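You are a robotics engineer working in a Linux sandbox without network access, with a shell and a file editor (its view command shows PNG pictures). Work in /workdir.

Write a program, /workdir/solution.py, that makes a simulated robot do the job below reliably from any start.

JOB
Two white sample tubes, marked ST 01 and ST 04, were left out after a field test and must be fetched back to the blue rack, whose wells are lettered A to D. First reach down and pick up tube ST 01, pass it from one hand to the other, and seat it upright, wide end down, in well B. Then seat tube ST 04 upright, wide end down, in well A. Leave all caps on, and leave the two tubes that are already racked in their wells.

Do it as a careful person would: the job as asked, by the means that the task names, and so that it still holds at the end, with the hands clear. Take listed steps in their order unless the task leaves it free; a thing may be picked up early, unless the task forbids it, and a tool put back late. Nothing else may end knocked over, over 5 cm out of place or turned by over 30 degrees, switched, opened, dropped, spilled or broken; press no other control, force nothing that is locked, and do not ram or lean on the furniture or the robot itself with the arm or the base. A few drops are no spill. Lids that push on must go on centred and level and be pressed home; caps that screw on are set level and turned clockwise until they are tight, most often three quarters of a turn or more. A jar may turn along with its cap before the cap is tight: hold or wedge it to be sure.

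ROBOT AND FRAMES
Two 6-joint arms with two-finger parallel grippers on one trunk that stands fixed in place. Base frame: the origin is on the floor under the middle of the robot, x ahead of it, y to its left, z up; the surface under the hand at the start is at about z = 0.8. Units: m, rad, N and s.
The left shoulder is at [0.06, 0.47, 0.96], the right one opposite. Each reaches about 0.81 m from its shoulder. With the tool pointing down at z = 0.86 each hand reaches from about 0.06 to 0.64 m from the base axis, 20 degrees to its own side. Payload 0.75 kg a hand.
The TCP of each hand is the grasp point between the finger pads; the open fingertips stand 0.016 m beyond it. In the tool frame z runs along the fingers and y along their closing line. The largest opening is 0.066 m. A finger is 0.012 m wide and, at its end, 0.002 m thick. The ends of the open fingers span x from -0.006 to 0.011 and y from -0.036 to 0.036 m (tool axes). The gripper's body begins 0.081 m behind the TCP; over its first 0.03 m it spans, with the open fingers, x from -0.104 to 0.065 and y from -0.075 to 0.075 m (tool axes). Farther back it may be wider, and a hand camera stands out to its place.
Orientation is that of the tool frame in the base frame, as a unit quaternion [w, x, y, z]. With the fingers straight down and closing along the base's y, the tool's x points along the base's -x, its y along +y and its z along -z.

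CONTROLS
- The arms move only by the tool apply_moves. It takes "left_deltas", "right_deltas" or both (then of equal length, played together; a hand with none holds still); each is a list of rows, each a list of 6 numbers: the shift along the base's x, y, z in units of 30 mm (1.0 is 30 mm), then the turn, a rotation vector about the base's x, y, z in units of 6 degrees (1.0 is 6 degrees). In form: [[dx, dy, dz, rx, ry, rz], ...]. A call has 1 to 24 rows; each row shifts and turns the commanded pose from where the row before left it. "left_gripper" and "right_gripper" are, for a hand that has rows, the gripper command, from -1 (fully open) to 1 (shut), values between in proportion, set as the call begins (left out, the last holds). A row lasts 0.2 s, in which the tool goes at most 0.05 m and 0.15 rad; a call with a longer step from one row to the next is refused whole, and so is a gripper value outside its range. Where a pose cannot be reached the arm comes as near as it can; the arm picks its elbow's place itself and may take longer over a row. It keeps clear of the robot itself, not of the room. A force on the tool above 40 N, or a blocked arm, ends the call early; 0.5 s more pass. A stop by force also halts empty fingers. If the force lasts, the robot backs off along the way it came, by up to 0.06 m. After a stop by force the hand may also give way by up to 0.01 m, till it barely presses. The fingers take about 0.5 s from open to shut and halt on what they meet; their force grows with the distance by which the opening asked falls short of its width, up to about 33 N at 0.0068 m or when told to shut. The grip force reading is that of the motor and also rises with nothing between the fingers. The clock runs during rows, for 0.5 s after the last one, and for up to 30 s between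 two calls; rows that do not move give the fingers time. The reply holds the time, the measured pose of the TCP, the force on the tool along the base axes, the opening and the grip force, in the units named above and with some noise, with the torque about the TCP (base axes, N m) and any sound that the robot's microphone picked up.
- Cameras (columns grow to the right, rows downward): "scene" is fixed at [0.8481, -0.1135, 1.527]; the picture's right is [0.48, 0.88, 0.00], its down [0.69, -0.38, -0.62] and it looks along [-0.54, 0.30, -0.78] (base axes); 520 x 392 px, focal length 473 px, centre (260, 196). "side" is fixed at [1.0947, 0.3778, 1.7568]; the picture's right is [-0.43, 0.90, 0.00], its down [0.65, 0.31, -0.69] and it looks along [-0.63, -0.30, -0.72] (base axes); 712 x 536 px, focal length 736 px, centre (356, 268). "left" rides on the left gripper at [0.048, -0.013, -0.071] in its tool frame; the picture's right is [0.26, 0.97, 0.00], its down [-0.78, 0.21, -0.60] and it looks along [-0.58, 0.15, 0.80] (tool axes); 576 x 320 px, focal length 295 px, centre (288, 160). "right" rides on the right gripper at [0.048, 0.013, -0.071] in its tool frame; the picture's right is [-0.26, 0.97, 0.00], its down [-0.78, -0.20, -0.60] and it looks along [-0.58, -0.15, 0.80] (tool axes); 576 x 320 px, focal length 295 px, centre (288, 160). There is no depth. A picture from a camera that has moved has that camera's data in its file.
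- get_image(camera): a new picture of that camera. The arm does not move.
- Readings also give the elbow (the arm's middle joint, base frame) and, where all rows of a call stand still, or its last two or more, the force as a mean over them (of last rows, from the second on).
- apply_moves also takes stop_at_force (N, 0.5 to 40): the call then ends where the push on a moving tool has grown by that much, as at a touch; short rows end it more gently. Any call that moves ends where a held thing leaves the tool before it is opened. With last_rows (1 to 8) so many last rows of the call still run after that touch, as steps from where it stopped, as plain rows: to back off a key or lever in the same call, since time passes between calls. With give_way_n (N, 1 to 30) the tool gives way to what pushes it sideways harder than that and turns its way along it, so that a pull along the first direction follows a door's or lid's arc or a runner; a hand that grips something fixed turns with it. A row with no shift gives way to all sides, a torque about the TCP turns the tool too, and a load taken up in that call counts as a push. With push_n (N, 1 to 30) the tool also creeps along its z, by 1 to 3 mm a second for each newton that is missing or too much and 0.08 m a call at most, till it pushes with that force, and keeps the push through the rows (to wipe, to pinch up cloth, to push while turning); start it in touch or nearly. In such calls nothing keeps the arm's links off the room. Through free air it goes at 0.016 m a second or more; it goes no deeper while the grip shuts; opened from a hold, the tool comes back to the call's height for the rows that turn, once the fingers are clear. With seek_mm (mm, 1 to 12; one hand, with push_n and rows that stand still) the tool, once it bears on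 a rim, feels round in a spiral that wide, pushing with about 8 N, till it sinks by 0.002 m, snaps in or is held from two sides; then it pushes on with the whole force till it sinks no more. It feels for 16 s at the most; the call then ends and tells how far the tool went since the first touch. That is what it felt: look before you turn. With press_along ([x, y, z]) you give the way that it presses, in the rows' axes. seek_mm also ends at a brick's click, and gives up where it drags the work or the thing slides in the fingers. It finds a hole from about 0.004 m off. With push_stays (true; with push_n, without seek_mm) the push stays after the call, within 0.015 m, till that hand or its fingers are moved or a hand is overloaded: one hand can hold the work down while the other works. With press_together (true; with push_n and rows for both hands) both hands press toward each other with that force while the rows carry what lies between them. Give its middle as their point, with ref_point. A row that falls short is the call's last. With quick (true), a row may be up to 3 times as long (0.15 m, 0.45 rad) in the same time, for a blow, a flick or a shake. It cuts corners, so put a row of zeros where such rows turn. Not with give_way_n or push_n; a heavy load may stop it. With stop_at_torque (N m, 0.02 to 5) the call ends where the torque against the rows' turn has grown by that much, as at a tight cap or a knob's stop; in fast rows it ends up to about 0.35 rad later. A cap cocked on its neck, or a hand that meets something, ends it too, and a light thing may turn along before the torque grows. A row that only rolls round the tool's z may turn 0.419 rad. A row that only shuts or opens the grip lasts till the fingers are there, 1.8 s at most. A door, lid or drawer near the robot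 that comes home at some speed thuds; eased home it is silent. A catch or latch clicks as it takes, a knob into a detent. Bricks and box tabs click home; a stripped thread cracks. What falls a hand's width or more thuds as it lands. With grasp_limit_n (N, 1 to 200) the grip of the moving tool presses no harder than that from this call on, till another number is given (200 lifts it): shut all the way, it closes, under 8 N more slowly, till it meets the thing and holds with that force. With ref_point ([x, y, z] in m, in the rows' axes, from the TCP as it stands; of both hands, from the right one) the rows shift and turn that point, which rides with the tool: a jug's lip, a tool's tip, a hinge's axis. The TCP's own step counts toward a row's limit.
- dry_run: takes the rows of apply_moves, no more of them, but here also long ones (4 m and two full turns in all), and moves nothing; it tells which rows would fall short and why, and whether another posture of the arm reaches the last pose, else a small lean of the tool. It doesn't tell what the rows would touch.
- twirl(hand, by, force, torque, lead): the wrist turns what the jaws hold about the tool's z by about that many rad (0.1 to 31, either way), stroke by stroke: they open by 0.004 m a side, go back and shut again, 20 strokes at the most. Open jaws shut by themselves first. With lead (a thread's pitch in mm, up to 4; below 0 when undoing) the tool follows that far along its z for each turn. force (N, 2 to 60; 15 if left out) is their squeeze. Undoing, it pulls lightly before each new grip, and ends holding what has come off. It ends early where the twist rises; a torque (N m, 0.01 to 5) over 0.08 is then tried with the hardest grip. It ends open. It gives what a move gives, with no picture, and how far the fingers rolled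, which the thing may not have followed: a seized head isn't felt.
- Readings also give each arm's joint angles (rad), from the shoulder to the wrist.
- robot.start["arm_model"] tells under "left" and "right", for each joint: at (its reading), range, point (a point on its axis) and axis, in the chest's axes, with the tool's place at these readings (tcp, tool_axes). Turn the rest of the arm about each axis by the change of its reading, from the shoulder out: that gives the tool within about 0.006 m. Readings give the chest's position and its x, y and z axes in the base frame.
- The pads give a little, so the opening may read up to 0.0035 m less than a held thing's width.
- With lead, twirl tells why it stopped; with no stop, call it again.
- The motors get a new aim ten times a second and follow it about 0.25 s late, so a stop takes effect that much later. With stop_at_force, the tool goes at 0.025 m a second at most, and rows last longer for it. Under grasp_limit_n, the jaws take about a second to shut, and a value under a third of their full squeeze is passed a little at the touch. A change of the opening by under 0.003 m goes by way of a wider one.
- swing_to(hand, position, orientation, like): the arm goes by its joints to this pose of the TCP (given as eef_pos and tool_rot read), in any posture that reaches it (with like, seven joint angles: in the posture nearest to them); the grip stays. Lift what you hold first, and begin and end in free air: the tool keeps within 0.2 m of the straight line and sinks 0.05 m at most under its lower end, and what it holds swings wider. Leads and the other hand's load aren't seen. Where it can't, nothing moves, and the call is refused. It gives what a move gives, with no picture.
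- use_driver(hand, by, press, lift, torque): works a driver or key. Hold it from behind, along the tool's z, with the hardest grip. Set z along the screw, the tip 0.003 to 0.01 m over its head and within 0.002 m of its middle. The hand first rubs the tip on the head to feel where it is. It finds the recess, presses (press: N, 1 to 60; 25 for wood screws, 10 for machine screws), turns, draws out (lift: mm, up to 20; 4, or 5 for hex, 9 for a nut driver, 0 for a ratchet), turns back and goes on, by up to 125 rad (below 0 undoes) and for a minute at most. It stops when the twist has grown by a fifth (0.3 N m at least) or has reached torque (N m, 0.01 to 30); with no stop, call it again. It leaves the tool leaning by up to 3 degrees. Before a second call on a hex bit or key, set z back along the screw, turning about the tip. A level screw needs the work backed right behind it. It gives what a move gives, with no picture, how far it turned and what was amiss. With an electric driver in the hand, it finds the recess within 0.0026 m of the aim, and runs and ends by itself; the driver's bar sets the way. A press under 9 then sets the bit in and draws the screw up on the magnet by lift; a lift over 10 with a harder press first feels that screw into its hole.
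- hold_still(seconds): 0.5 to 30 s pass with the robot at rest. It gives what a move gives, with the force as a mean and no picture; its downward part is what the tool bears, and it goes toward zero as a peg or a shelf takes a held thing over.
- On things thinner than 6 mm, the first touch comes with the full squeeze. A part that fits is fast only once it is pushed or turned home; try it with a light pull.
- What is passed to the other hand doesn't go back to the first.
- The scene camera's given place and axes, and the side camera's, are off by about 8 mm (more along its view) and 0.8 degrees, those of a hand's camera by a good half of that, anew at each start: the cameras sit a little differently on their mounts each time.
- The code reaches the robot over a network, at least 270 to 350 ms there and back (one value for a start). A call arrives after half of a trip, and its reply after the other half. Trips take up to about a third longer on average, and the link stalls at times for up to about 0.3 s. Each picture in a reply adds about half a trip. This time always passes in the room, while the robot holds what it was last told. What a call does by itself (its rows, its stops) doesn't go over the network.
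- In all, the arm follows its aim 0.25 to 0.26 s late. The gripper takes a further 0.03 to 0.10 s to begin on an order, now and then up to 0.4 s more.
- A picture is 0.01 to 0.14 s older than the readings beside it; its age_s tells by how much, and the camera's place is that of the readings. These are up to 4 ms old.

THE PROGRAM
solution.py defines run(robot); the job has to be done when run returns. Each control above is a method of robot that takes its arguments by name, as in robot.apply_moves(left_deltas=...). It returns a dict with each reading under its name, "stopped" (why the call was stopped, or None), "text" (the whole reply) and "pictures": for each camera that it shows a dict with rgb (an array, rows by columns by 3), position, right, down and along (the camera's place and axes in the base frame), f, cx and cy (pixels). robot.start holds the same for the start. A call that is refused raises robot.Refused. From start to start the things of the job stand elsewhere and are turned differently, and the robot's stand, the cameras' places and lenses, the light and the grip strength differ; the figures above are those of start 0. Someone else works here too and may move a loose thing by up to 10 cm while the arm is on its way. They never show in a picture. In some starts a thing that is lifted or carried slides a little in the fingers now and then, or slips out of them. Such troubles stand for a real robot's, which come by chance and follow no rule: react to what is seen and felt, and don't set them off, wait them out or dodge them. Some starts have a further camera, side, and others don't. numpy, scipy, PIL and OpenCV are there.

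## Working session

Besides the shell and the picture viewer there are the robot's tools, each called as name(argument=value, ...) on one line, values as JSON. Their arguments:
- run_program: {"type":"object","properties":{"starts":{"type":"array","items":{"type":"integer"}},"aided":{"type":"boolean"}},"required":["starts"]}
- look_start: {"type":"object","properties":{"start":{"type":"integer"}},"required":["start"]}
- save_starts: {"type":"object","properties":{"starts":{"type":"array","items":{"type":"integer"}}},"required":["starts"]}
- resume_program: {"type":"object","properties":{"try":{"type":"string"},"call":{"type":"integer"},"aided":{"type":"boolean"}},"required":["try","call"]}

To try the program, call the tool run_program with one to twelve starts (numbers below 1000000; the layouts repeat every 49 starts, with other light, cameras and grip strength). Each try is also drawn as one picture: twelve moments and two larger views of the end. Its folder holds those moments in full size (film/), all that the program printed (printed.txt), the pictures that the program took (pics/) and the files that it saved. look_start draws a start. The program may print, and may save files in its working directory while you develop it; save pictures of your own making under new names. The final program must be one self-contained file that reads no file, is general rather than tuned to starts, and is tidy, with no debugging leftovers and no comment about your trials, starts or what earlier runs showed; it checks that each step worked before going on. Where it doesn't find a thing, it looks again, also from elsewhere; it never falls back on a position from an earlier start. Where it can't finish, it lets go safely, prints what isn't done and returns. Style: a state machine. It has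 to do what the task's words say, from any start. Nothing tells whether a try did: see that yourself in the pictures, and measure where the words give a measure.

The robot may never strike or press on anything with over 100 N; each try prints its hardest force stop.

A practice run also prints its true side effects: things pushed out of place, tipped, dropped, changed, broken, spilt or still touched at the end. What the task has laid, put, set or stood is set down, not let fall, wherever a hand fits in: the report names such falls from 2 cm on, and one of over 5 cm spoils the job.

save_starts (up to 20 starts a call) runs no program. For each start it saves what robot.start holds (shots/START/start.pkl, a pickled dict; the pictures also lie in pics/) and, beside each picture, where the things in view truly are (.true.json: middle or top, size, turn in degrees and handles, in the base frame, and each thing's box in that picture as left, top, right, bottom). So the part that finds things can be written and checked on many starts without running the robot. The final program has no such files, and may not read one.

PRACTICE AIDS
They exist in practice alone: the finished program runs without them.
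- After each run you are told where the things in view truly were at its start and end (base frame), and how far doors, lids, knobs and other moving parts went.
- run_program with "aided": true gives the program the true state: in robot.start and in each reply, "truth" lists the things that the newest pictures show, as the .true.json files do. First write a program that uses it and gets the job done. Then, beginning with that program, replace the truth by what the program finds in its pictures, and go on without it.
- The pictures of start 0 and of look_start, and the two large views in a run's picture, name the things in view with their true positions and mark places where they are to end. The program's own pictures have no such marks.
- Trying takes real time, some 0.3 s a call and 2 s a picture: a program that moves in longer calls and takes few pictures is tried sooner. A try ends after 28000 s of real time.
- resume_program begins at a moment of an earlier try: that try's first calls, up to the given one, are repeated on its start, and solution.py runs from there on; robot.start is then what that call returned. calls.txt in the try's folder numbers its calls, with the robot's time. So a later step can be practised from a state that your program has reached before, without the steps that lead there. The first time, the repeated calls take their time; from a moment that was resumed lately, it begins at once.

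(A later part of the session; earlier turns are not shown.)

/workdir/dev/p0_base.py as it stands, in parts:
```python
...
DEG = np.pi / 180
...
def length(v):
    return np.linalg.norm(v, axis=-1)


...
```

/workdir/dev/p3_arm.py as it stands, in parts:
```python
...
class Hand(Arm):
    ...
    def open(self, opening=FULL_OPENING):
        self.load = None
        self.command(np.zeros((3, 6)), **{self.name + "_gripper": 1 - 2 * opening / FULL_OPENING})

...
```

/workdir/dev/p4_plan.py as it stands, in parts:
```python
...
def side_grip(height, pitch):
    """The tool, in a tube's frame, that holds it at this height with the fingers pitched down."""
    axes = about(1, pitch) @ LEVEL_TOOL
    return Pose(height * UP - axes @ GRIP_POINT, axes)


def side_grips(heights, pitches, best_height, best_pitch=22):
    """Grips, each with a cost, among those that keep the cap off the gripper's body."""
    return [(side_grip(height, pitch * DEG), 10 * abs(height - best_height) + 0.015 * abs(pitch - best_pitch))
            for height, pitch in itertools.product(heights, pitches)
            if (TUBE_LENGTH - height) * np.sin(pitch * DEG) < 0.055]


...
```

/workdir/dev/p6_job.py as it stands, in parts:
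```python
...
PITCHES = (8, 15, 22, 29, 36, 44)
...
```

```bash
        """Corrects a view's camera, and the hand that bears it, by where it shows the rack."""
        fit = fit_rack(self.unblocked(view, self.rack.p, hand), self.rack, view.camera.p, shift, tilt)
        if fit:
            view.camera = self.rack @ fit.pose.inverse() @ view.camera
            if hand:
                hand.error = hand.read.inverse() @ view.camera @ hand.mount.inverse()
        return fit

    # The tubes.

    def sight_tubes(self, view, unsure):
        """The standing tubes in a view, as pairs of a pose and a merit, but for those in C and D."""
        grid = np.mgrid[slice(*WORK_AREA[:, 0], 0.004), slice(*WORK_AREA[:, 1], 0.004)].reshape(2, -1).T
        middles = np.insert(grid, 2, TABLE_Z + TUBE_MIDDLE, 1) + RANDOM.normal(size=(len(grid), 1)) * unsure * UP
        axes = unit(UP + RANDOM.normal(size=middles.shape) * unsure * 3)
        fits = search_tubes(view, middles, axes, slack_of((0.01, 0.01, 0.003 + unsure), 0.7 * DEG + 3 * unsure), 7)
        return [(Pose((*fit.pose.at(TUBE_MIDDLE)[:2], TABLE_Z)), fit.merit) for fit in fits]

    def take_stock(self, sightings):
        """Matches sightings to the tubes; tells whether both are now accounted for."""
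        taken = [well_pose(self.rack, letter).p for letter in "CD"]
        groups = []
        for pose, merit in sorted(sightings, key=lambda sighting: -sighting[1]):
            if length((pose.p - taken)[:, :2]).min() > 0.035:
                near = [group for group in groups if length(group[0].at(TUBE_MIDDLE) - pose.at(TUBE_MIDDLE)) < 0.035]
                if near:
                    near[0][1] += merit
                else:
                    groups.append([pose, merit])
        free = [tube for tube in self.tubes if not tube.holder]
        wanted = len(free) if self.tubes else 2
        poses = [self.settled(pose) for pose, _ in sorted(groups, key=lambda group: -group[1])[:wanted]]
        if len(poses) < wanted:
            return False
        for tube in list(free):
            gaps = [length(pose.p - tube.pose.p) for pose in poses]
            if min(gaps) < 0.025:
                tube.resting = poses.pop(np.argmin(gaps))
                free.remove(tube)
        if len(poses) == 2:
            self.tubes = [Tube(pose) for pose in poses]
        elif poses:
            free[0].resting = poses[0]
            free[0].sides_seen[:] = False
        return True

    def settled(self, pose):
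        """A tube that is seen upright over a well stands on the well's floor."""
        for well in (well_pose(self.rack, letter) for letter in "AB"):
            if pose.axis[2] > 0.99 and length((pose.p - well.p)[:2]) < 0.012:
                return well
        return pose

    def spot(self, view, tube, shift, tilt, owner=None):
        """Where a view shows this tube, near its expected place; None if it does not."""
        middle = tube.pose.at(TUBE_MIDDLE)
        fit = track_tube([self.unblocked(view, middle, owner, tube)], tube.pose, shift, tilt)
        if not fit:
            return None
        sight = unit(fit.pose.at(TUBE_MIDDLE) - view.camera.p)
        for other in self.standing_about(tube):
            if length(fit.pose.p - other.p) < min(0.04, length(fit.pose.p - tube.pose.p)):
                return None
        return fit.pose

    def sight_with(self, hand, tube, shift, tilt):
        """Corrects a hand by where its own camera shows a tube that it does not hold."""
        view = self.hand_view(hand)
        seen = self.spot(view, tube, shift, tilt, hand)
        if seen:
            hand.correct(seen, tube.pose)
        return view, seen

    def read_labels(self, view, owner=None):
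        for tube in self.tubes:
            distance = length(tube.pose.at(TUBE_MIDDLE) - view.camera.p)
            if view.look(tube.pose.at(LABEL_HEIGHT)[None])[1].all():
                seen = (self.spot(view, tube, 0.01 + 0.03 * distance, 3 * DEG, owner) if owner
                        else self.spot(view, tube, 0.004, 0.5 * DEG))
                if seen:
                    tube.note_label(self.unblocked(view, seen.at(TUBE_MIDDLE), owner, tube), seen)

    def name_tubes(self):
        """Names both tubes once the labels read so far leave no doubt."""
        names = list(DIGIT_STROKES)
        first, second = (tube.votes[names[0]] - tube.votes[names[1]] for tube in self.tubes)
        if abs(first - second) >= 1:
            for tube, name in zip(self.tubes, names if first > second else names[::-1]):
                tube.name = name
        return self.tubes[0].name is not None

    def check_grip(self, hand):
        """Updates where the tube sits between the fingers, from the hand's own camera."""
        view = self.hand_view(hand)
        fit = track_tube([view], hand.held, np.array([0.002, 0.002, 0.008]), 3 * DEG)
        if fit:
            hand.load = hand.tool.inverse() @ fit.pose

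    def measure_at_well(self, hand, tube, well, shift, tilt):
        """Finds the tube relative to the rack, with the other hand's camera and a fixed one."""
        views = []
        for name in (hand.other.name, *self.fixed):
            owner = None if name in self.fixed else hand.other
            view = self.hand_view(owner) if owner else self.fixed_view(name)
            if self.tie_to_rack(view, owner, *((0.012, 2.5 * DEG) if owner else (0.002, 0.1 * DEG))):
                view = self.unblocked(view, tube.pose.at(0.15), owner, tube)
                hide_near_wall(view, well)
                views.append(view)
            elif not owner and rack_likeness(view, Pose(self.rack.p[None], self.rack.R))[0] < 0.3:
                raise Setback("the rack has been moved")
            if len(views) == 2:
                break
        fit = views and track_tube(views, tube.pose, shift, tilt)
        if not fit:
            raise Setback("the tube cannot be made out at the rack")
        return fit.pose
EOF
cat > dev/p6_job.py <<'EOF'

# ---------------------------------------------------------------------- the job

ORDERS = {"ST 01": "B", "ST 04": "A"}
TO_BE_PASSED = "ST 01"
PITCHES = (8, 15, 22, 29, 36, 44)
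GIVING_GRIPS = side_grips([0.1], PITCHES, 0.1, 20)
TAKING_GRIPS = side_grips([0.075, 0.152, 0.166], PITCHES[:4], 0.152)
SEATING_GRIPS = side_grips([0.105, 0.125, 0.145], PITCHES, 0.125)
MOST_SETBACKS = 14


class State(enum.Enum):
    SURVEY = "find the rack and the tubes"
    IDENTIFY = "read the labels"
    CHOOSE = "choose the next tube and the hand for it"
    REACH = "reach for the tube"
    GRASP = "grasp the tube"
    LIFT = "lift the tube"
    PRESENT = "hold the tube out to the other hand"
    LET_GO = "leave the tube to the other hand"
    HOVER = "bring the tube over its well"
    ALIGN = "line the tube up with its well"
    LOWER = "lower the tube into its well"
    RELEASE = "release the tube"
    RECOVER = "recover from a setback"
    FINISH = "take the hands clear"
    GIVE_UP = "put down what is held"
    DONE = "done"


class Job:
    """The state machine: each state is a method that returns the next state."""

    def __init__(self, robot):
        self.world = World(robot)
        self.tube = self.hand = self.stance = None
        self.grips, self.must_pass, self.passed = [], False, False
        self.setbacks = 0

    def run(self):
        state = State.SURVEY
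        while state is not State.DONE:
            try:
                state = getattr(self, state.name.lower())()
            except (Setback, self.world.robot.Refused) as setback:
                print(f"Could not {state.value}: {setback}")
                self.setbacks += 1
                if state in (State.FINISH, State.GIVE_UP):
                    break
                state = State.RECOVER if self.setbacks < MOST_SETBACKS else State.GIVE_UP
        for line in self.left_undone() or ["Both tubes are seated in their wells."]:
            print(line)

    def left_undone(self):
        seated = [tube.name for tube in self.world.tubes if tube.name and self.is_seated(tube)]
        return ([f"Not done: {TO_BE_PASSED} has not been passed from hand to hand."] * (not self.passed)
                + [f"Not done: {name} is not seated in well {letter}."
                   for name, letter in ORDERS.items() if name not in seated])

    def well_of(self, tube):
        return well_pose(self.world.rack, ORDERS[tube.name])

    def is_seated(self, tube):
        well = self.well_of(tube)
        return not tube.holder and length(tube.pose.p - well.p) < 0.007 and tube.pose.axis @ well.axis > np.cos(4 * DEG)

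    def survey(self):
        world = self.world
        views = {name: world.fixed_view(name) for name in world.fixed}
        if not world.find_rack(views):
            raise Setback("the rack is not to be seen")
        sightings = [sighting for view in views.values() for sighting in world.sight_tubes(view, 0)]
        if not world.take_stock(sightings):
            raise Setback("a tube is not to be seen")
        if not world.tubes[0].name:
            for view in views.values():
                world.read_labels(view)
        return State.IDENTIFY

    def identify(self):
        world = self.world
        for hand in world.hands:
            if not world.name_tubes():
                world.read_labels(world.hand_view(hand), hand)
        for attempt in range(12):
            if world.name_tubes():
                return State.CHOOSE
            tube = min(world.tubes, key=lambda tube: tube.sides_seen.sum() + 8 * RANDOM.random())
            if tube.sides_seen.all():
                tube.sides_seen[:] = False
            middle = tube.pose.at(LABEL_HEIGHT)
            hands = sorted(world.hands, key=lambda hand: length(hand.shoulder - middle))
            hand = hands[attempt % 3 == 2 and length(hands[1].shoulder - middle) < 0.75]

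            def appeal(eyes):
                steepness = np.abs(unit(eyes - middle) @ tube.pose.axis)
                return (0.25 * (tube.sides_facing(eyes) & ~tube.sides_seen).sum(1)
                        - 20 * np.maximum(length(eyes - middle) / np.sqrt(1 - steepness ** 2) - 0.4, 0))

            if world.look_at(hand, tube.pose.at(np.linspace(0.05, 0.19, 5)), appeal, tube):
                world.read_labels(world.hand_view(hand), hand)
            else:
                world.park(hand.other)
        raise Setback("no label could be read")

    def seat_cost(self, hand, grip):
        return best_stance(hand, self.well_of(self.tube), grip, self.world.things(self.tube), RELEASE_OPENING, 0.07)[0]

    def choose(self):
        world = self.world
        waiting = [tube for name in ORDERS for tube in world.tubes if tube.name == name and not self.is_seated(tube)]
        if not waiting:
            return State.FINISH
        self.tube = tube = waiting[0]
        if tube.holder:
            return State.PRESENT if self.must_pass else State.HOVER
        plans = []
        for hand in world.hands:
            taking = min(cost + self.seat_cost(hand.other, grip) for grip, cost in TAKING_GRIPS)
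            options = [(True, [(grip, cost + taking + 4) for grip, cost in GIVING_GRIPS])]
            if self.passed or tube.name != TO_BE_PASSED:
                options.append((False, [(grip, cost + self.seat_cost(hand, grip)) for grip, cost in SEATING_GRIPS]))
            plans += [(self.plan_grasp(hand, grips, world.things(tube))[0], hand, passing, grips)
                      for passing, grips in options]
        cost, self.hand, self.must_pass, self.grips = min(plans, key=lambda plan: plan[0])
        if not np.isfinite(cost):
            raise Setback(f"{tube.name} is out of reach")
        if not world.park(self.hand.other):
            world.park(self.hand)
        return State.REACH

    def plan_grasp(self, hand, grips, obstacles):
        """The cost and the tool pose of the best grasp of the tube."""
        stances = [(cost, *best_stance(hand, self.tube.pose, grip, obstacles))
                   for grip, cost in grips if np.isfinite(cost)]
        return min(((cost + more, tool) for cost, more, tool in stances), key=lambda stance: stance[0],
                   default=(np.inf, None))

    def reach(self):
        world, hand, tube = self.world, self.hand, self.tube
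        cost, self.stance = self.plan_grasp(hand, self.grips, world.obstacles(hand, tube))
        if not np.isfinite(cost):
            raise Setback("there is no room for the hand")
        ready = self.stance.shifted(STAND_OFF * backward(self.stance, tube.pose))
        if not tube.holder:
            overhead = ready.p + 0.19 * UP
            if not world.look_at(hand, tube.pose.at(np.linspace(0.02, 0.19, 5)),
                                 lambda eyes: -12 * length(eyes - overhead), tube):
                raise Setback("there is no way to the tube")
            self.expect_in_place()
            if not world.sight_with(hand, tube, 0.018, 3 * DEG)[1]:
                raise Setback("the tube is not where it was")
        if not world.go(hand, hand.joints_for(Pose(ready.p[None], ready.R))):
            raise Setback("there is no way to the tube")
        return State.GRASP

    def expect_in_place(self):
        """Makes sure, with a fixed camera, that nobody has moved a tube."""
        world = self.world
        view = world.fixed_view(next(iter(world.fixed)))
        for tube in world.tubes:
            middle = tube.pose.at(TUBE_MIDDLE)
            in_sight = world.unblocked(view, middle, but=tube).look(tube.pose.at(np.linspace(0.05, 0.19, 8)))[1]
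            if not tube.holder and in_sight.all():
                seen = world.spot(view, tube, 0.004, DEG)
                if not seen or length(seen.at(TUBE_MIDDLE) - middle) > 0.015:
                    raise Setback("a tube has been moved")

    def grasp(self):
        world, hand, tube = self.world, self.hand, self.tube
        back = backward(self.stance, tube.pose)
        if tube.holder:
            grip = tube.holder.load
        for gap, shift, tilt in ((0.035, 0.016, 3 * DEG), (0, 0.005, 1.5 * DEG), (0, 0.003, DEG)):
            if not world.sight_with(hand, tube, shift, tilt)[1]:
                raise Setback("the tube is not where it was")
            goal = self.stance.shifted(gap * back)
            if length(goal.p - hand.tool.p) > 0.0025:
                hand.glide(goal, tube.pose.axis, tolerance=0.002)
        if not hand.close():
            raise Setback("the fingers have missed the tube")
        hand.load = hand.tool.inverse() @ tube.pose
        giver, tube.holder = tube.holder, hand
        return State.LET_GO if giver else State.LIFT

    def lift(self):
        self.hand.glide(self.hand.tool.shifted(0.05 * UP))
        self.world.check_grip(self.hand)
        return State.PRESENT if self.must_pass else State.HOVER

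    def present(self):
        world, giver, tube = self.world, self.tube.holder, self.tube
        self.grips = [(grip, cost + self.seat_cost(giver.other, grip)) for grip, cost in TAKING_GRIPS]
        tool = meeting_place(giver, side_grip(0.152, 22 * DEG), world.things(), world.standing_about())
        if not world.go(giver, giver.joints_for(Pose(tool.p[None], tool.R))):
            raise Setback("there is no way to the other hand")
        world.check_grip(giver)
        self.hand = giver.other
        return State.REACH

    def let_go(self):
        giver = self.hand.other
        giver.open()
        giver.glide(giver.tool.shifted(STAND_OFF * backward(giver.tool, self.tube.pose)))
        self.must_pass = False
        self.passed |= self.tube.name == TO_BE_PASSED
        self.world.check_grip(self.hand)
        return State.HOVER

    def hover(self):
        world, hand, tube, well = self.world, self.tube.holder, self.tube, self.well_of(self.tube)
        cost, seated = best_stance(hand, well, hand.load.inverse(), world.things(), RELEASE_OPENING, 0.07)
        if not np.isfinite(cost):
            raise Setback("the well is out of reach")
        nearest = min(world.standing_about(), key=lambda pose: length(pose.p - well.p))
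        above = seated.shifted(0.075 * UP + 0.02 * unit((well.p - nearest.p) * [1, 1, 0]))
        goals = hand.joints_for(Pose(above.p[None], above.R))
        if not (world.go(hand, goals) or world.park(hand.other) and world.go(hand, goals)):
            raise Setback("there is no way to the well")
        fixed_sight = unit(next(iter(world.fixed.values())).p - well.p)

        def appeal(eyes):
            sights = eyes - well.at(WELL_DEPTH)
            return (2 * ramp(angle_between(sights, fixed_sight), 60 * DEG) - 6 * length(sights)
                    - 3 * np.abs(unit(sights)[:, 2] - 0.65))

        rim = well.point(0.03 * SIDES[::9] + WELL_DEPTH * UP)
        points = np.vstack([rim, world.rack.point([[0, 0, WELL_RIM]]), well.at(np.array([0.06, 0.1, 0.14]))])
        lowered = hand.spheres(hand.joints_for(Pose(seated.p[None], seated.R))[0])
        if not world.look_at(hand.other, points, appeal, tube, lowered):
            raise Setback("the other hand has no view of the well")
        return State.ALIGN

    def measure(self, shift, tilt):
        """Corrects the holding hand by what is seen; gives the tube's pose in its well's frame."""
        hand, well = self.tube.holder, self.well_of(self.tube)
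        hand.correct(hand.held, self.world.measure_at_well(hand, self.tube, well, shift, tilt))
        return well.inverse() @ hand.held

    def steer(self, height, **options):
        """Moves the held tube upright onto its well's axis, its foot so high above the floor."""
        hand = self.tube.holder
        hand.glide(lining_up(hand.held, self.well_of(self.tube).shifted(height * UP)) @ hand.tool, **options)

    def align(self):
        self.measure(0.016, 3 * DEG)
        for _ in range(6):
            self.steer(WELL_DEPTH + 0.012, tolerance=0.001)
            seen = self.measure(0.005, 1.5 * DEG)
            if length(seen.p[:2]) < 0.0015 and angle_between(seen.axis, UP) < 2 * DEG:
                return State.LOWER
        raise Setback("the tube does not come to rest over the well")

    def lower(self):
        for height in (WELL_DEPTH + 0.005, WELL_DEPTH - 0.002, WELL_DEPTH - 0.01):
            self.steer(height, pace=0.004, tolerance=0.0015)
        seen = self.measure(0.004, 1.5 * DEG)
        if seen.p[2] > WELL_DEPTH - 0.004 or length(seen.p[:2]) > 0.005:
            raise Setback("the tube has not gone into the well")
        for _ in range(3):
            self.steer(-0.001, pace=0.004, tolerance=0.003)
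            seen = self.measure(0.004, 1.5 * DEG)
            if seen.p[2] < 0.003:
                return State.RELEASE
        raise Setback("the tube does not reach the well's floor")

    def release(self):
        hand, tube, well = self.tube.holder, self.tube, self.well_of(self.tube)
        tube.resting, tube.holder = tube.pose, None
        hand.open(RELEASE_OPENING)
        hand.glide(hand.tool.shifted(STAND_OFF * backward(hand.tool, well)))
        hand.open()
        tube.resting = self.world.measure_at_well(hand, tube, well, 0.004, 2 * DEG)
        if not self.is_seated(tube):
            raise Setback("the tube is not seated")
        return State.CHOOSE

    def recover(self):
        world = self.world
        for tube in world.tubes:
            if tube.holder and not tube.holder.load:
                tube.resting, tube.holder = tube.holder.tool.shifted([0, 0, -0.1]), None
        for hand in world.hands:
            if hand.load:
                hand.glide(hand.tool.shifted(0.04 * UP))
            else:
                hand.open()
                world.park(hand)
        return State.SURVEY

    def finish(self):
        for hand in self.world.hands:
            self.world.park(hand)
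        return State.DONE

    def give_up(self):
        return State.DONE


def run(robot):
    Job(robot).run()
EOF
sed -i 's/^import copy$/import copy\nimport enum/' dev/p0_base.py
cat > dev/debug.py <<'EOF'


# ---- dev hooks (not part of the final program)
import pickle as _pk, time as _time, traceback as _tb
_LOG=open('log.txt','w'); _S=dict(truth=None,t=0,n=0,pics=0,job=None,k=0)
def _log(*a): print('%6.1f #%d'%(_S['t'],_S['n']),*a,file=_LOG,flush=True)
def _mm(v): return np.round(np.asarray(v)*1000,1).tolist()
def _dg(v): return np.round(np.asarray(v)/DEG,1).tolist()
class _Proxy:
    def __init__(s,r):
        s.r=r; s.start=dict(r.start); s.Refused=r.Refused; _S['truth']=r.start.get('truth'); s.rec=open('replies.pkl','wb')
        if _OPT.get('noside'): s.start['pictures']={k:v for k,v in s.start['pictures'].items() if k!='side'}
        _pk.dump(s.start,s.rec)
    def __getattr__(s,name):
        def call(**kw):
            r=getattr(s.r,name)(**kw); _S['n']+=1; _S['t']=r.get('t',_S['t']); _pk.dump((name,kw,r),s.rec); s.rec.flush()
            if name=='get_image':
                _S['pics']+=1
                if r.get('truth'): _S['truth']=r['truth']; _S['truths'].append((_S['n'],r['truth']))
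            if r.get('stopped'): _log('STOPPED',r['stopped'])
            if 'sound' in r and r['sound']: _log('SOUND',r['sound'])
            return r
        return call
_S['truths']=[]
def _true_tubes():
    return [t for t in (_S['truth'] or []) if t['name']=='sample tube']
def _wrap(cls,name,after):
    f=getattr(cls,name)
    def g(self,*a,**k):
        T=_time.process_time(); r=f(self,*a,**k); after(self,r,_time.process_time()-T,*a,**k); return r
    setattr(cls,name,g)
for _st in State:
    if _st is not State.DONE:
        def _mk(name):
            f=getattr(Job,name)
            def g(self):
                _log('==',name.upper(),self.hand and self.hand.name,self.tube and self.tube.name)
                try: return f(self)
                except Setback as e: _log('!! SETBACK',e); raise
            setattr(Job,name,g)
        _mk(_st.name.lower())
_tt=track_tube
def track_tube(views,expected,shift,tilt):
    f=_tt(views,expected,shift,tilt); _S['k']+=1
    _pk.dump(dict(views=[(v.image.astype(np.uint8),v.camera.p,v.camera.R,v.f,v.centre) for v in views],expected=(expected.p,expected.R),shift=shift,tilt=tilt,got=f and (f.pose.p,f.pose.R),truth=_S['truth']),open('trk%03d.pkl'%_S['k'],'wb'))
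    _log('  track',_S['k'],f and ('like %.2f %d/%d'%(f.likeness,f.found,f.in_sight),_mm(f.pose.at(.125)-expected.at(.125)),_dg(f.pose.axis-expected.axis)))
    return f
_rl=read_label
def read_label(v,p):
    r=_rl(v,p); _log('  label',np.round(p.p,2),r); return r
def _after_measure(self,r,T,hand,tube,well,*a):
    s=well.inverse()@r; tr=''; W=[t for t in _S['truth'] or [] if t['name']=='rack well '+ORDERS[tube.name]]
    if W and _true_tubes():
        w=np.array(W[0]['top']); t=min(_true_tubes(),key=lambda t:length(np.array(t['centre'])-w-s.at(.095))); tr=('TRUE c',_mm(np.array(t['centre'])-w-.095*UP),'tilt',t['tilt'],'ft',t['foot_top_z'])
    _log('  measure foot',_mm(s.p),'c',_mm(s.at(.095)-.095*UP),'tilt',_dg(s.axis[:2]),*tr)
_wrap(World,'measure_at_well',_after_measure)
_wrap(World,'tie_to_rack',lambda s,r,T,v,h=None,*a: _log('  tie',h and h.name,r and (r.found,r.in_sight,_mm(r.pose.p-s.rack.p))))
_wrap(World,'take_stock',lambda s,r,T,*a: _log('  stock',r,np.round(s.rack.p,3),[(t.name,np.round(t.pose.p,3).tolist(),np.round(t.pose.axis,2).tolist()) for t in s.tubes],[(t['centre'],t['tilt']) for t in _true_tubes() if t['centre'][2]<.9]))
_wrap(Hand,'correct',lambda s,r,T,*a: _log('  error',s.name,_mm(s.tool.p-s.read.p),_dg(turn_vector(s.error.R))))
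_wrap(Hand,'route',lambda s,r,T,g,o: _log('  route',s.name,None if r is None else len(r),'cpu %.1f'%T,'q',_dg(g),'p',np.round(s.tool_at(g).p,3)))
_wrap(Hand,'travel',lambda s,r,T,c: _log('  arrived',s.name,'miss',_mm(s.tool_at(c[-1]).p-s.read.p),'dq',_dg(c[-1]-s.joints)))
_wrap(Hand,'glide',lambda s,r,T,g,*a,**k: _log('  glided',s.name,'miss',_mm(g.p-s.tool.p),_dg(s.tool.step_to(g)[3:]),'q',_dg(s.joints)))
_wrap(Hand,'close',lambda s,r,T: _log('  closed',s.name,s.opening))
def _grip(h):
    g=squared(h.load.inverse()); return 'h %.1f off %s pitch %.1f roll %.1f'%(g.p[2]*1000,_mm(g.p[:2]),np.arcsin(-g.R[2,2])/DEG,np.arcsin(g.R[2,1])/DEG)
_wrap(World,'check_grip',lambda s,r,T,h: _log('  grip',h.name,_grip(h),h.opening))
def run(robot):
    T=_time.time(); p=_Proxy(robot)
    try: Job(p).run()
    except Exception: _log(_tb.format_exc()); print(_tb.format_exc()[-600:])
    _log('END real %.0f cpu %.0f pics %d'%(_time.time()-T,_time.process_time(),_S['pics']))
EOF
cat > dev/build.sh <<'EOF'
#!/bin/bash
# build.sh [dev [opts]] : writes solution.py
cd /workdir
python - "$@" <<'PY'
import glob,sys
parts=[open(f).read().strip('\n') for f in sorted(glob.glob('dev/p[0-9]_*.py'))]
s='\n\n\n'.join(parts)+'\n'
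if len(sys.argv)>1: s+='_OPT=dict(%s)\n'%(sys.argv[2] if len(sys.argv)>2 else '')+open('dev/debug.py').read()
open('solution.py','w').write(s)
PY
python -m py_compile solution.py && wc -l solution.py
EOF
chmod +x dev/build.sh; dev/build.sh dev
cat > dev/fake.py <<'EOF'
# kinematic stand-in: no pictures, perfect perception; checks planning
from lib import *
import traceback
class Fake:
    class Refused(Exception): pass
    def __init__(s,n):
        s.start=start(n); s.arm={h:Arm(h,s.start) for h in('left','right')}; s.q={h:np.delete(s.start[h+'_joint angles'],2) for h in s.arm}; s.w={h:.066 for h in s.arm}; s.rows=0; s.maxdq=0
    def apply_moves(s,**kw):
        r={'stopped':None}
        for h,a in s.arm.items():
            if h+'_gripper' in kw: s.w[h]=max(.018,(1-kw[h+'_gripper'])*.033)
            t=a.tool_at(s.q[h])
            for row in kw.get(h+'_deltas',[]):
                st=np.array(row)*np.repeat([.03,6*DEG],3); assert length(st[:3])<.05 and length(st[3:])<.15,st
                t=t.nudged(st,t.p); q=a.solve(Pose(t.p[None],t.R),s.q[h])[0]; s.rows+=1
                if not np.isfinite(q).all(): q=a.refine(s.q[h],t,UP)
                s.maxdq=max(s.maxdq,np.abs(q-s.q[h]).max()); s.q[h]=q
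            t=a.tool_at(s.q[h]); x,y,z,w=Rotation.from_matrix(t.R).as_quat()
            r.update({h+'_eef_pos':t.p,h+'_tool_rot':[w,x,y,z],h+'_joint angles':np.insert(s.q[h],2,0),h+'_width':s.w[h]})
        return r
def trial(n,move=None,verbose=False):
    f=Fake(n); j=Job(f); w=j.world; rack,loose=truth(n); w.rack=rack
    w.tubes=[Tube(Pose(p)) for p,_ in loose]
    if move is not None: w.tubes[move[0]].resting=w.tubes[move[0]].resting.shifted(move[1])
    for t,nm in zip(w.tubes,ORDERS): t.name=nm
    out=[]
    j.survey=lambda: State.CHOOSE; j.expect_in_place=lambda *a:None
    w.sight_with=lambda *a:(1,1); w.check_grip=lambda h:None; w.measure_at_well=lambda h,t,*a:t.pose
    g=j.grasp
    def grasp():
        r=g(); h=j.hand; s=squared(h.load.inverse()); out.append('%s h%.0f p%.0f q3 %.0f q4 %.0f c%.0f z%.2f'%(h.name[0],s.p[2]*1000,np.arcsin(-s.R[2,2])/DEG,*(h.joints[3:5]/DEG),1000*h.clearance(h.joints[None],w.obstacles(h,j.tube),.066,False)[0],h.tool.p[2])); return r
    j.grasp=grasp; rl=j.release
    def release():
        h=j.hand; o=h.other; e=(o.tool@o.mount).p-j.well_of(j.tube).p
        out.append('S q3 %.0f q4 %.0f c%.0f st%.2f obs az%.0f el%.0f d%.2f'%(*(h.joints[3:5]/DEG),1000*h.clearance(h.joints[None],w.things(),.04,False)[0],h.stretch(h.tool),np.arctan2(e[1],e[0])/DEG,np.arcsin(unit(e)[2])/DEG,length(e))); return rl()
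    j.release=release
    T=time.time(); j.run(); print(n,'%.0fs rows %d dq %.2f'%(time.time()-T,f.rows,f.maxdq),' | '.join(out),flush=True)
if __name__=='__main__':
    for n in eval(sys.argv[1]): trial(n)
EOF
time python dev/fake.py 'range(6)'
```

```text
1629 solution.py
Both tubes are seated in their wells.
0 5s rows 487 dq 0.12 l h102 p22 q3 -0 q4 -33 c73 z0.90 | r h168 p22 q3 76 q4 62 c23 z1.02 | S q3 -73 q4 67 c23 st0.54 obs az93 el39 d0.38 | l h127 p22 q3 -0 q4 -25 c98 z0.93 | S q3 35 q4 -9 c25 st0.50 obs az-145 el42 d0.34
Both tubes are seated in their wells.
1 4s rows 521 dq 0.12 l h102 p22 q3 -0 q4 -22 c73 z0.90 | r h168 p22 q3 73 q4 75 c22 z1.01 | S q3 -73 q4 67 c23 st0.54 obs az118 el46 d0.42 | l h126 p36 q3 0 q4 -7 c111 z0.93 | S q3 1 q4 16 c27 st0.53 obs az-149 el43 d0.34
Both tubes are seated in their wells.
2 4s rows 550 dq 0.11 l h102 p15 q3 -12 q4 -37 c41 z0.90 | r h168 p22 q3 74 q4 69 c27 z1.04 | S q3 -73 q4 67 c23 st0.54 obs az126 el37 d0.41 | l h127 p22 q3 0 q4 -22 c98 z0.93 | S q3 35 q4 -9 c25 st0.50 obs az-149 el41 d0.34
Both tubes are seated in their wells.
3 4s rows 502 dq 0.11 l h102 p22 q3 -0 q4 -21 c73 z0.90 | r h168 p22 q3 78 q4 46 c22 z1.05 | S q3 -73 q4 67 c23 st0.54 obs az106 el42 d0.40 | l h126 p36 q3 -0 q4 -8 c111 z0.93 | S q3 1 q4 16 c27 st0.53 obs az-138 el44 d0.34
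Both tubes are seated in their wells.
4 4s rows 522 dq 0.12 l h101 p29 q3 0 q4 -22 c86 z0.90 | r h167 p29 q3 64 q4 21 c17 z1.03 | S q3 -66 q4 60 c23 st0.53 obs az104 el43 d0.42 | l h127 p22 q3 -46 q4 106 c98 z0.93 | S q3 36 q4 -9 c25 st0.50 obs az-141 el43 d0.34
Both tubes are seated in their wells.
5 4s rows 573 dq 0.11 l h102 p22 q3 -0 q4 -23 c64 z0.90 | r h169 p8 q3 -73 q4 -56 c25 z1.03 | S q3 85 q4 -60 c23 st0.54 obs az145 el35 d0.44 | l h127 p22 q3 0 q4 -28 c98 z0.93 | S q3 11 q4 -1 c25 st0.54 obs az-150 el44 d0.33
real	0m26.793s
user	0m23.798s
sys	0m3.029s
```

```bash
cd /workdir; python - <<'EOF'
f='dev/p4_plan.py'; s=open(f).read()
s=s.replace('''def side_grips(heights, pitches, best_height, best_pitch=22):
    """Grips, each with a cost, among those that keep the cap off the gripper's body."""
    return [(side_grip(height, pitch * DEG), 10 * abs(height - best_height) + 0.015 * abs(pitch - best_pitch))
            for height, pitch in itertools.product(heights, pitches)
''','''def side_grips(height_costs, pitches):
    """Grips, each with a cost, among those that keep the cap off the gripper's body."""
    return [(side_grip(height, pitch * DEG), cost + 0.015 * abs(pitch - 22))
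            for (height, cost), pitch in itertools.product(height_costs.items(), pitches)
''')
open(f,'w').write(s)
f='dev/p6_job.py'; s=open(f).read()
s=s.replace('side_grips([0.1], PITCHES, 0.1, 20)','side_grips({0.1: 0}, PITCHES)').replace('side_grips([0.075, 0.152, 0.166], PITCHES[:4], 0.152)','side_grips({0.152: 0, 0.162: 1.2, 0.078: 1.2}, PITCHES[:4])').replace('side_grips([0.105, 0.125, 0.145], PITCHES, 0.125)','side_grips({0.125: 0, 0.105: 0.2, 0.145: 0.2}, PITCHES)')
s=s.replace('- 6 * length(sights)','- 14 * length(sights)').replace('np.array([0.06, 0.1, 0.14])','np.array([0.05, 0.08, 0.11])')
open(f,'w').write(s)
EOF
python dev/fake.py 'range(4)' | grep -v Both; dev/build.sh dev
```

```text
0 5s rows 493 dq 0.12 l h102 p22 q3 -0 q4 -33 c73 z0.90 | r h154 p22 q3 78 q4 62 c13 z1.01 | S q3 -74 q4 66 c23 st0.54 obs az93 el38 d0.38 | l h127 p22 q3 -0 q4 -25 c98 z0.93 | S q3 36 q4 -9 c25 st0.50 obs az-145 el44 d0.32
1 6s rows 546 dq 0.11 l h102 p22 q3 -0 q4 -22 c73 z0.90 | r h154 p22 q3 74 q4 74 c13 z1.00 | S q3 -74 q4 66 c23 st0.54 obs az96 el35 d0.33 | l h126 p36 q3 -0 q4 -7 c111 z0.93 | S q3 1 q4 16 c27 st0.53 obs az-134 el44 d0.33
2 5s rows 482 dq 0.11 l h102 p22 q3 -15 q4 -26 c40 z0.90 | r h154 p22 q3 73 q4 68 c13 z1.03 | S q3 -74 q4 66 c23 st0.54 obs az103 el43 d0.43 | l h127 p22 q3 -0 q4 -22 c98 z0.93 | S q3 35 q4 -9 c25 st0.50 obs az-145 el42 d0.33
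3 5s rows 541 dq 0.12 l h102 p22 q3 -0 q4 -21 c73 z0.90 | r h155 p8 q3 82 q4 87 c14 z1.18 | S q3 -87 q4 76 c24 st0.54 obs az102 el33 d0.35 | l h126 p36 q3 -0 q4 -8 c111 z0.93 | S q3 1 q4 16 c27 st0.53 obs az-142 el40 d0.30
1629 solution.py
```

run_program(starts=[0], aided=true)

```text
start 0: the program ran to its end; ended at 466 s after 271 calls; force stops 0; side effects: none; picture: runs/006_start0/film.png
truly, at the start (base frame, m): sample tube middle [0.517, 0.24, 0.895], turned 175.0 degrees; rack well B top [0.534, -0.082, 0.808], turned -90.0 degrees; sample tube middle [0.442, 0.076, 0.895], turned 172.0 degrees; rack well A top [0.534, -0.016, 0.808], turned -90.0 degrees; tube cap middle [0.517, 0.24, 0.986], turned 175.0 degrees; tube cap middle [0.442, 0.076, 0.986], turned 172.0 degrees; tube cap middle [0.534, -0.148, 0.995], turned -80.0 degrees; tube cap middle [0.534, -0.214, 0.995], turned -105.0 degrees; sample tube middle [0.534, -0.148, 0.903], turned -80.0 degrees; sample tube middle [0.534, -0.214, 0.903], turned -105.0 degrees; crust crumb middle [0.505, 0.209, 0.804], turned -71.0 degrees; blue tube rack middle [0.53, -0.115, 0.819], turned -90.0 degrees; crust crumb middle [0.554, 0.321, 0.804], turned 0.0 degrees; crust crumb middle [0.557, 0.365, 0.804], turned -38.0 degrees; crust crumb middle [0.564, 0.212, 0.803], turned 82.0 degrees; crust crumb middle [0.584, 0.248, 0.804], turned 28.0 degrees
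truly, at the end (base frame, m): sample tube middle [0.535, -0.082, 0.903], turned 7.0 degrees; rack well B top [0.534, -0.082, 0.808], turned -90.0 degrees; sample tube middle [0.531, -0.017, 0.903], turned 133.0 degrees; rack well A top [0.534, -0.016, 0.808], turned -90.0 degrees; tube cap middle [0.534, -0.214, 0.995], turned -105.0 degrees; tube cap middle [0.534, -0.148, 0.995], turned -80.0 degrees; sample tube middle [0.534, -0.214, 0.903], turned -105.0 degrees; tube cap middle [0.535, -0.082, 0.995], turned 7.0 degrees; sample tube middle [0.534, -0.148, 0.903], turned -80.0 degrees; grey rock core middle [0.545, -0.551, 0.809], turned -90.0 degrees; crust crumb middle [0.557, 0.365, 0.804], turned -38.0 degrees; crust crumb middle [0.554, 0.321, 0.804], turned 0.0 degrees; crust crumb middle [0.519, 0.237, 0.804], turned -37.0 degrees; crust crumb middle [0.573, 0.441, 0.803], turned -72.0 degrees; crust crumb middle [0.505, 0.552, 0.803], turned -69.0 degrees; brown rock core middle [0.545, -0.591, 0.809], turned -90.0 degrees
Could not bring the tube over its well: the left arm did not arrive
Could not reach for the tube: the left arm did not arrive
Could not line the tube up with its well: the tube cannot be made out at the rack
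Could not line the tube up with its well: the tube does not come to rest over the well
Both tubes are seated in their wells.
```

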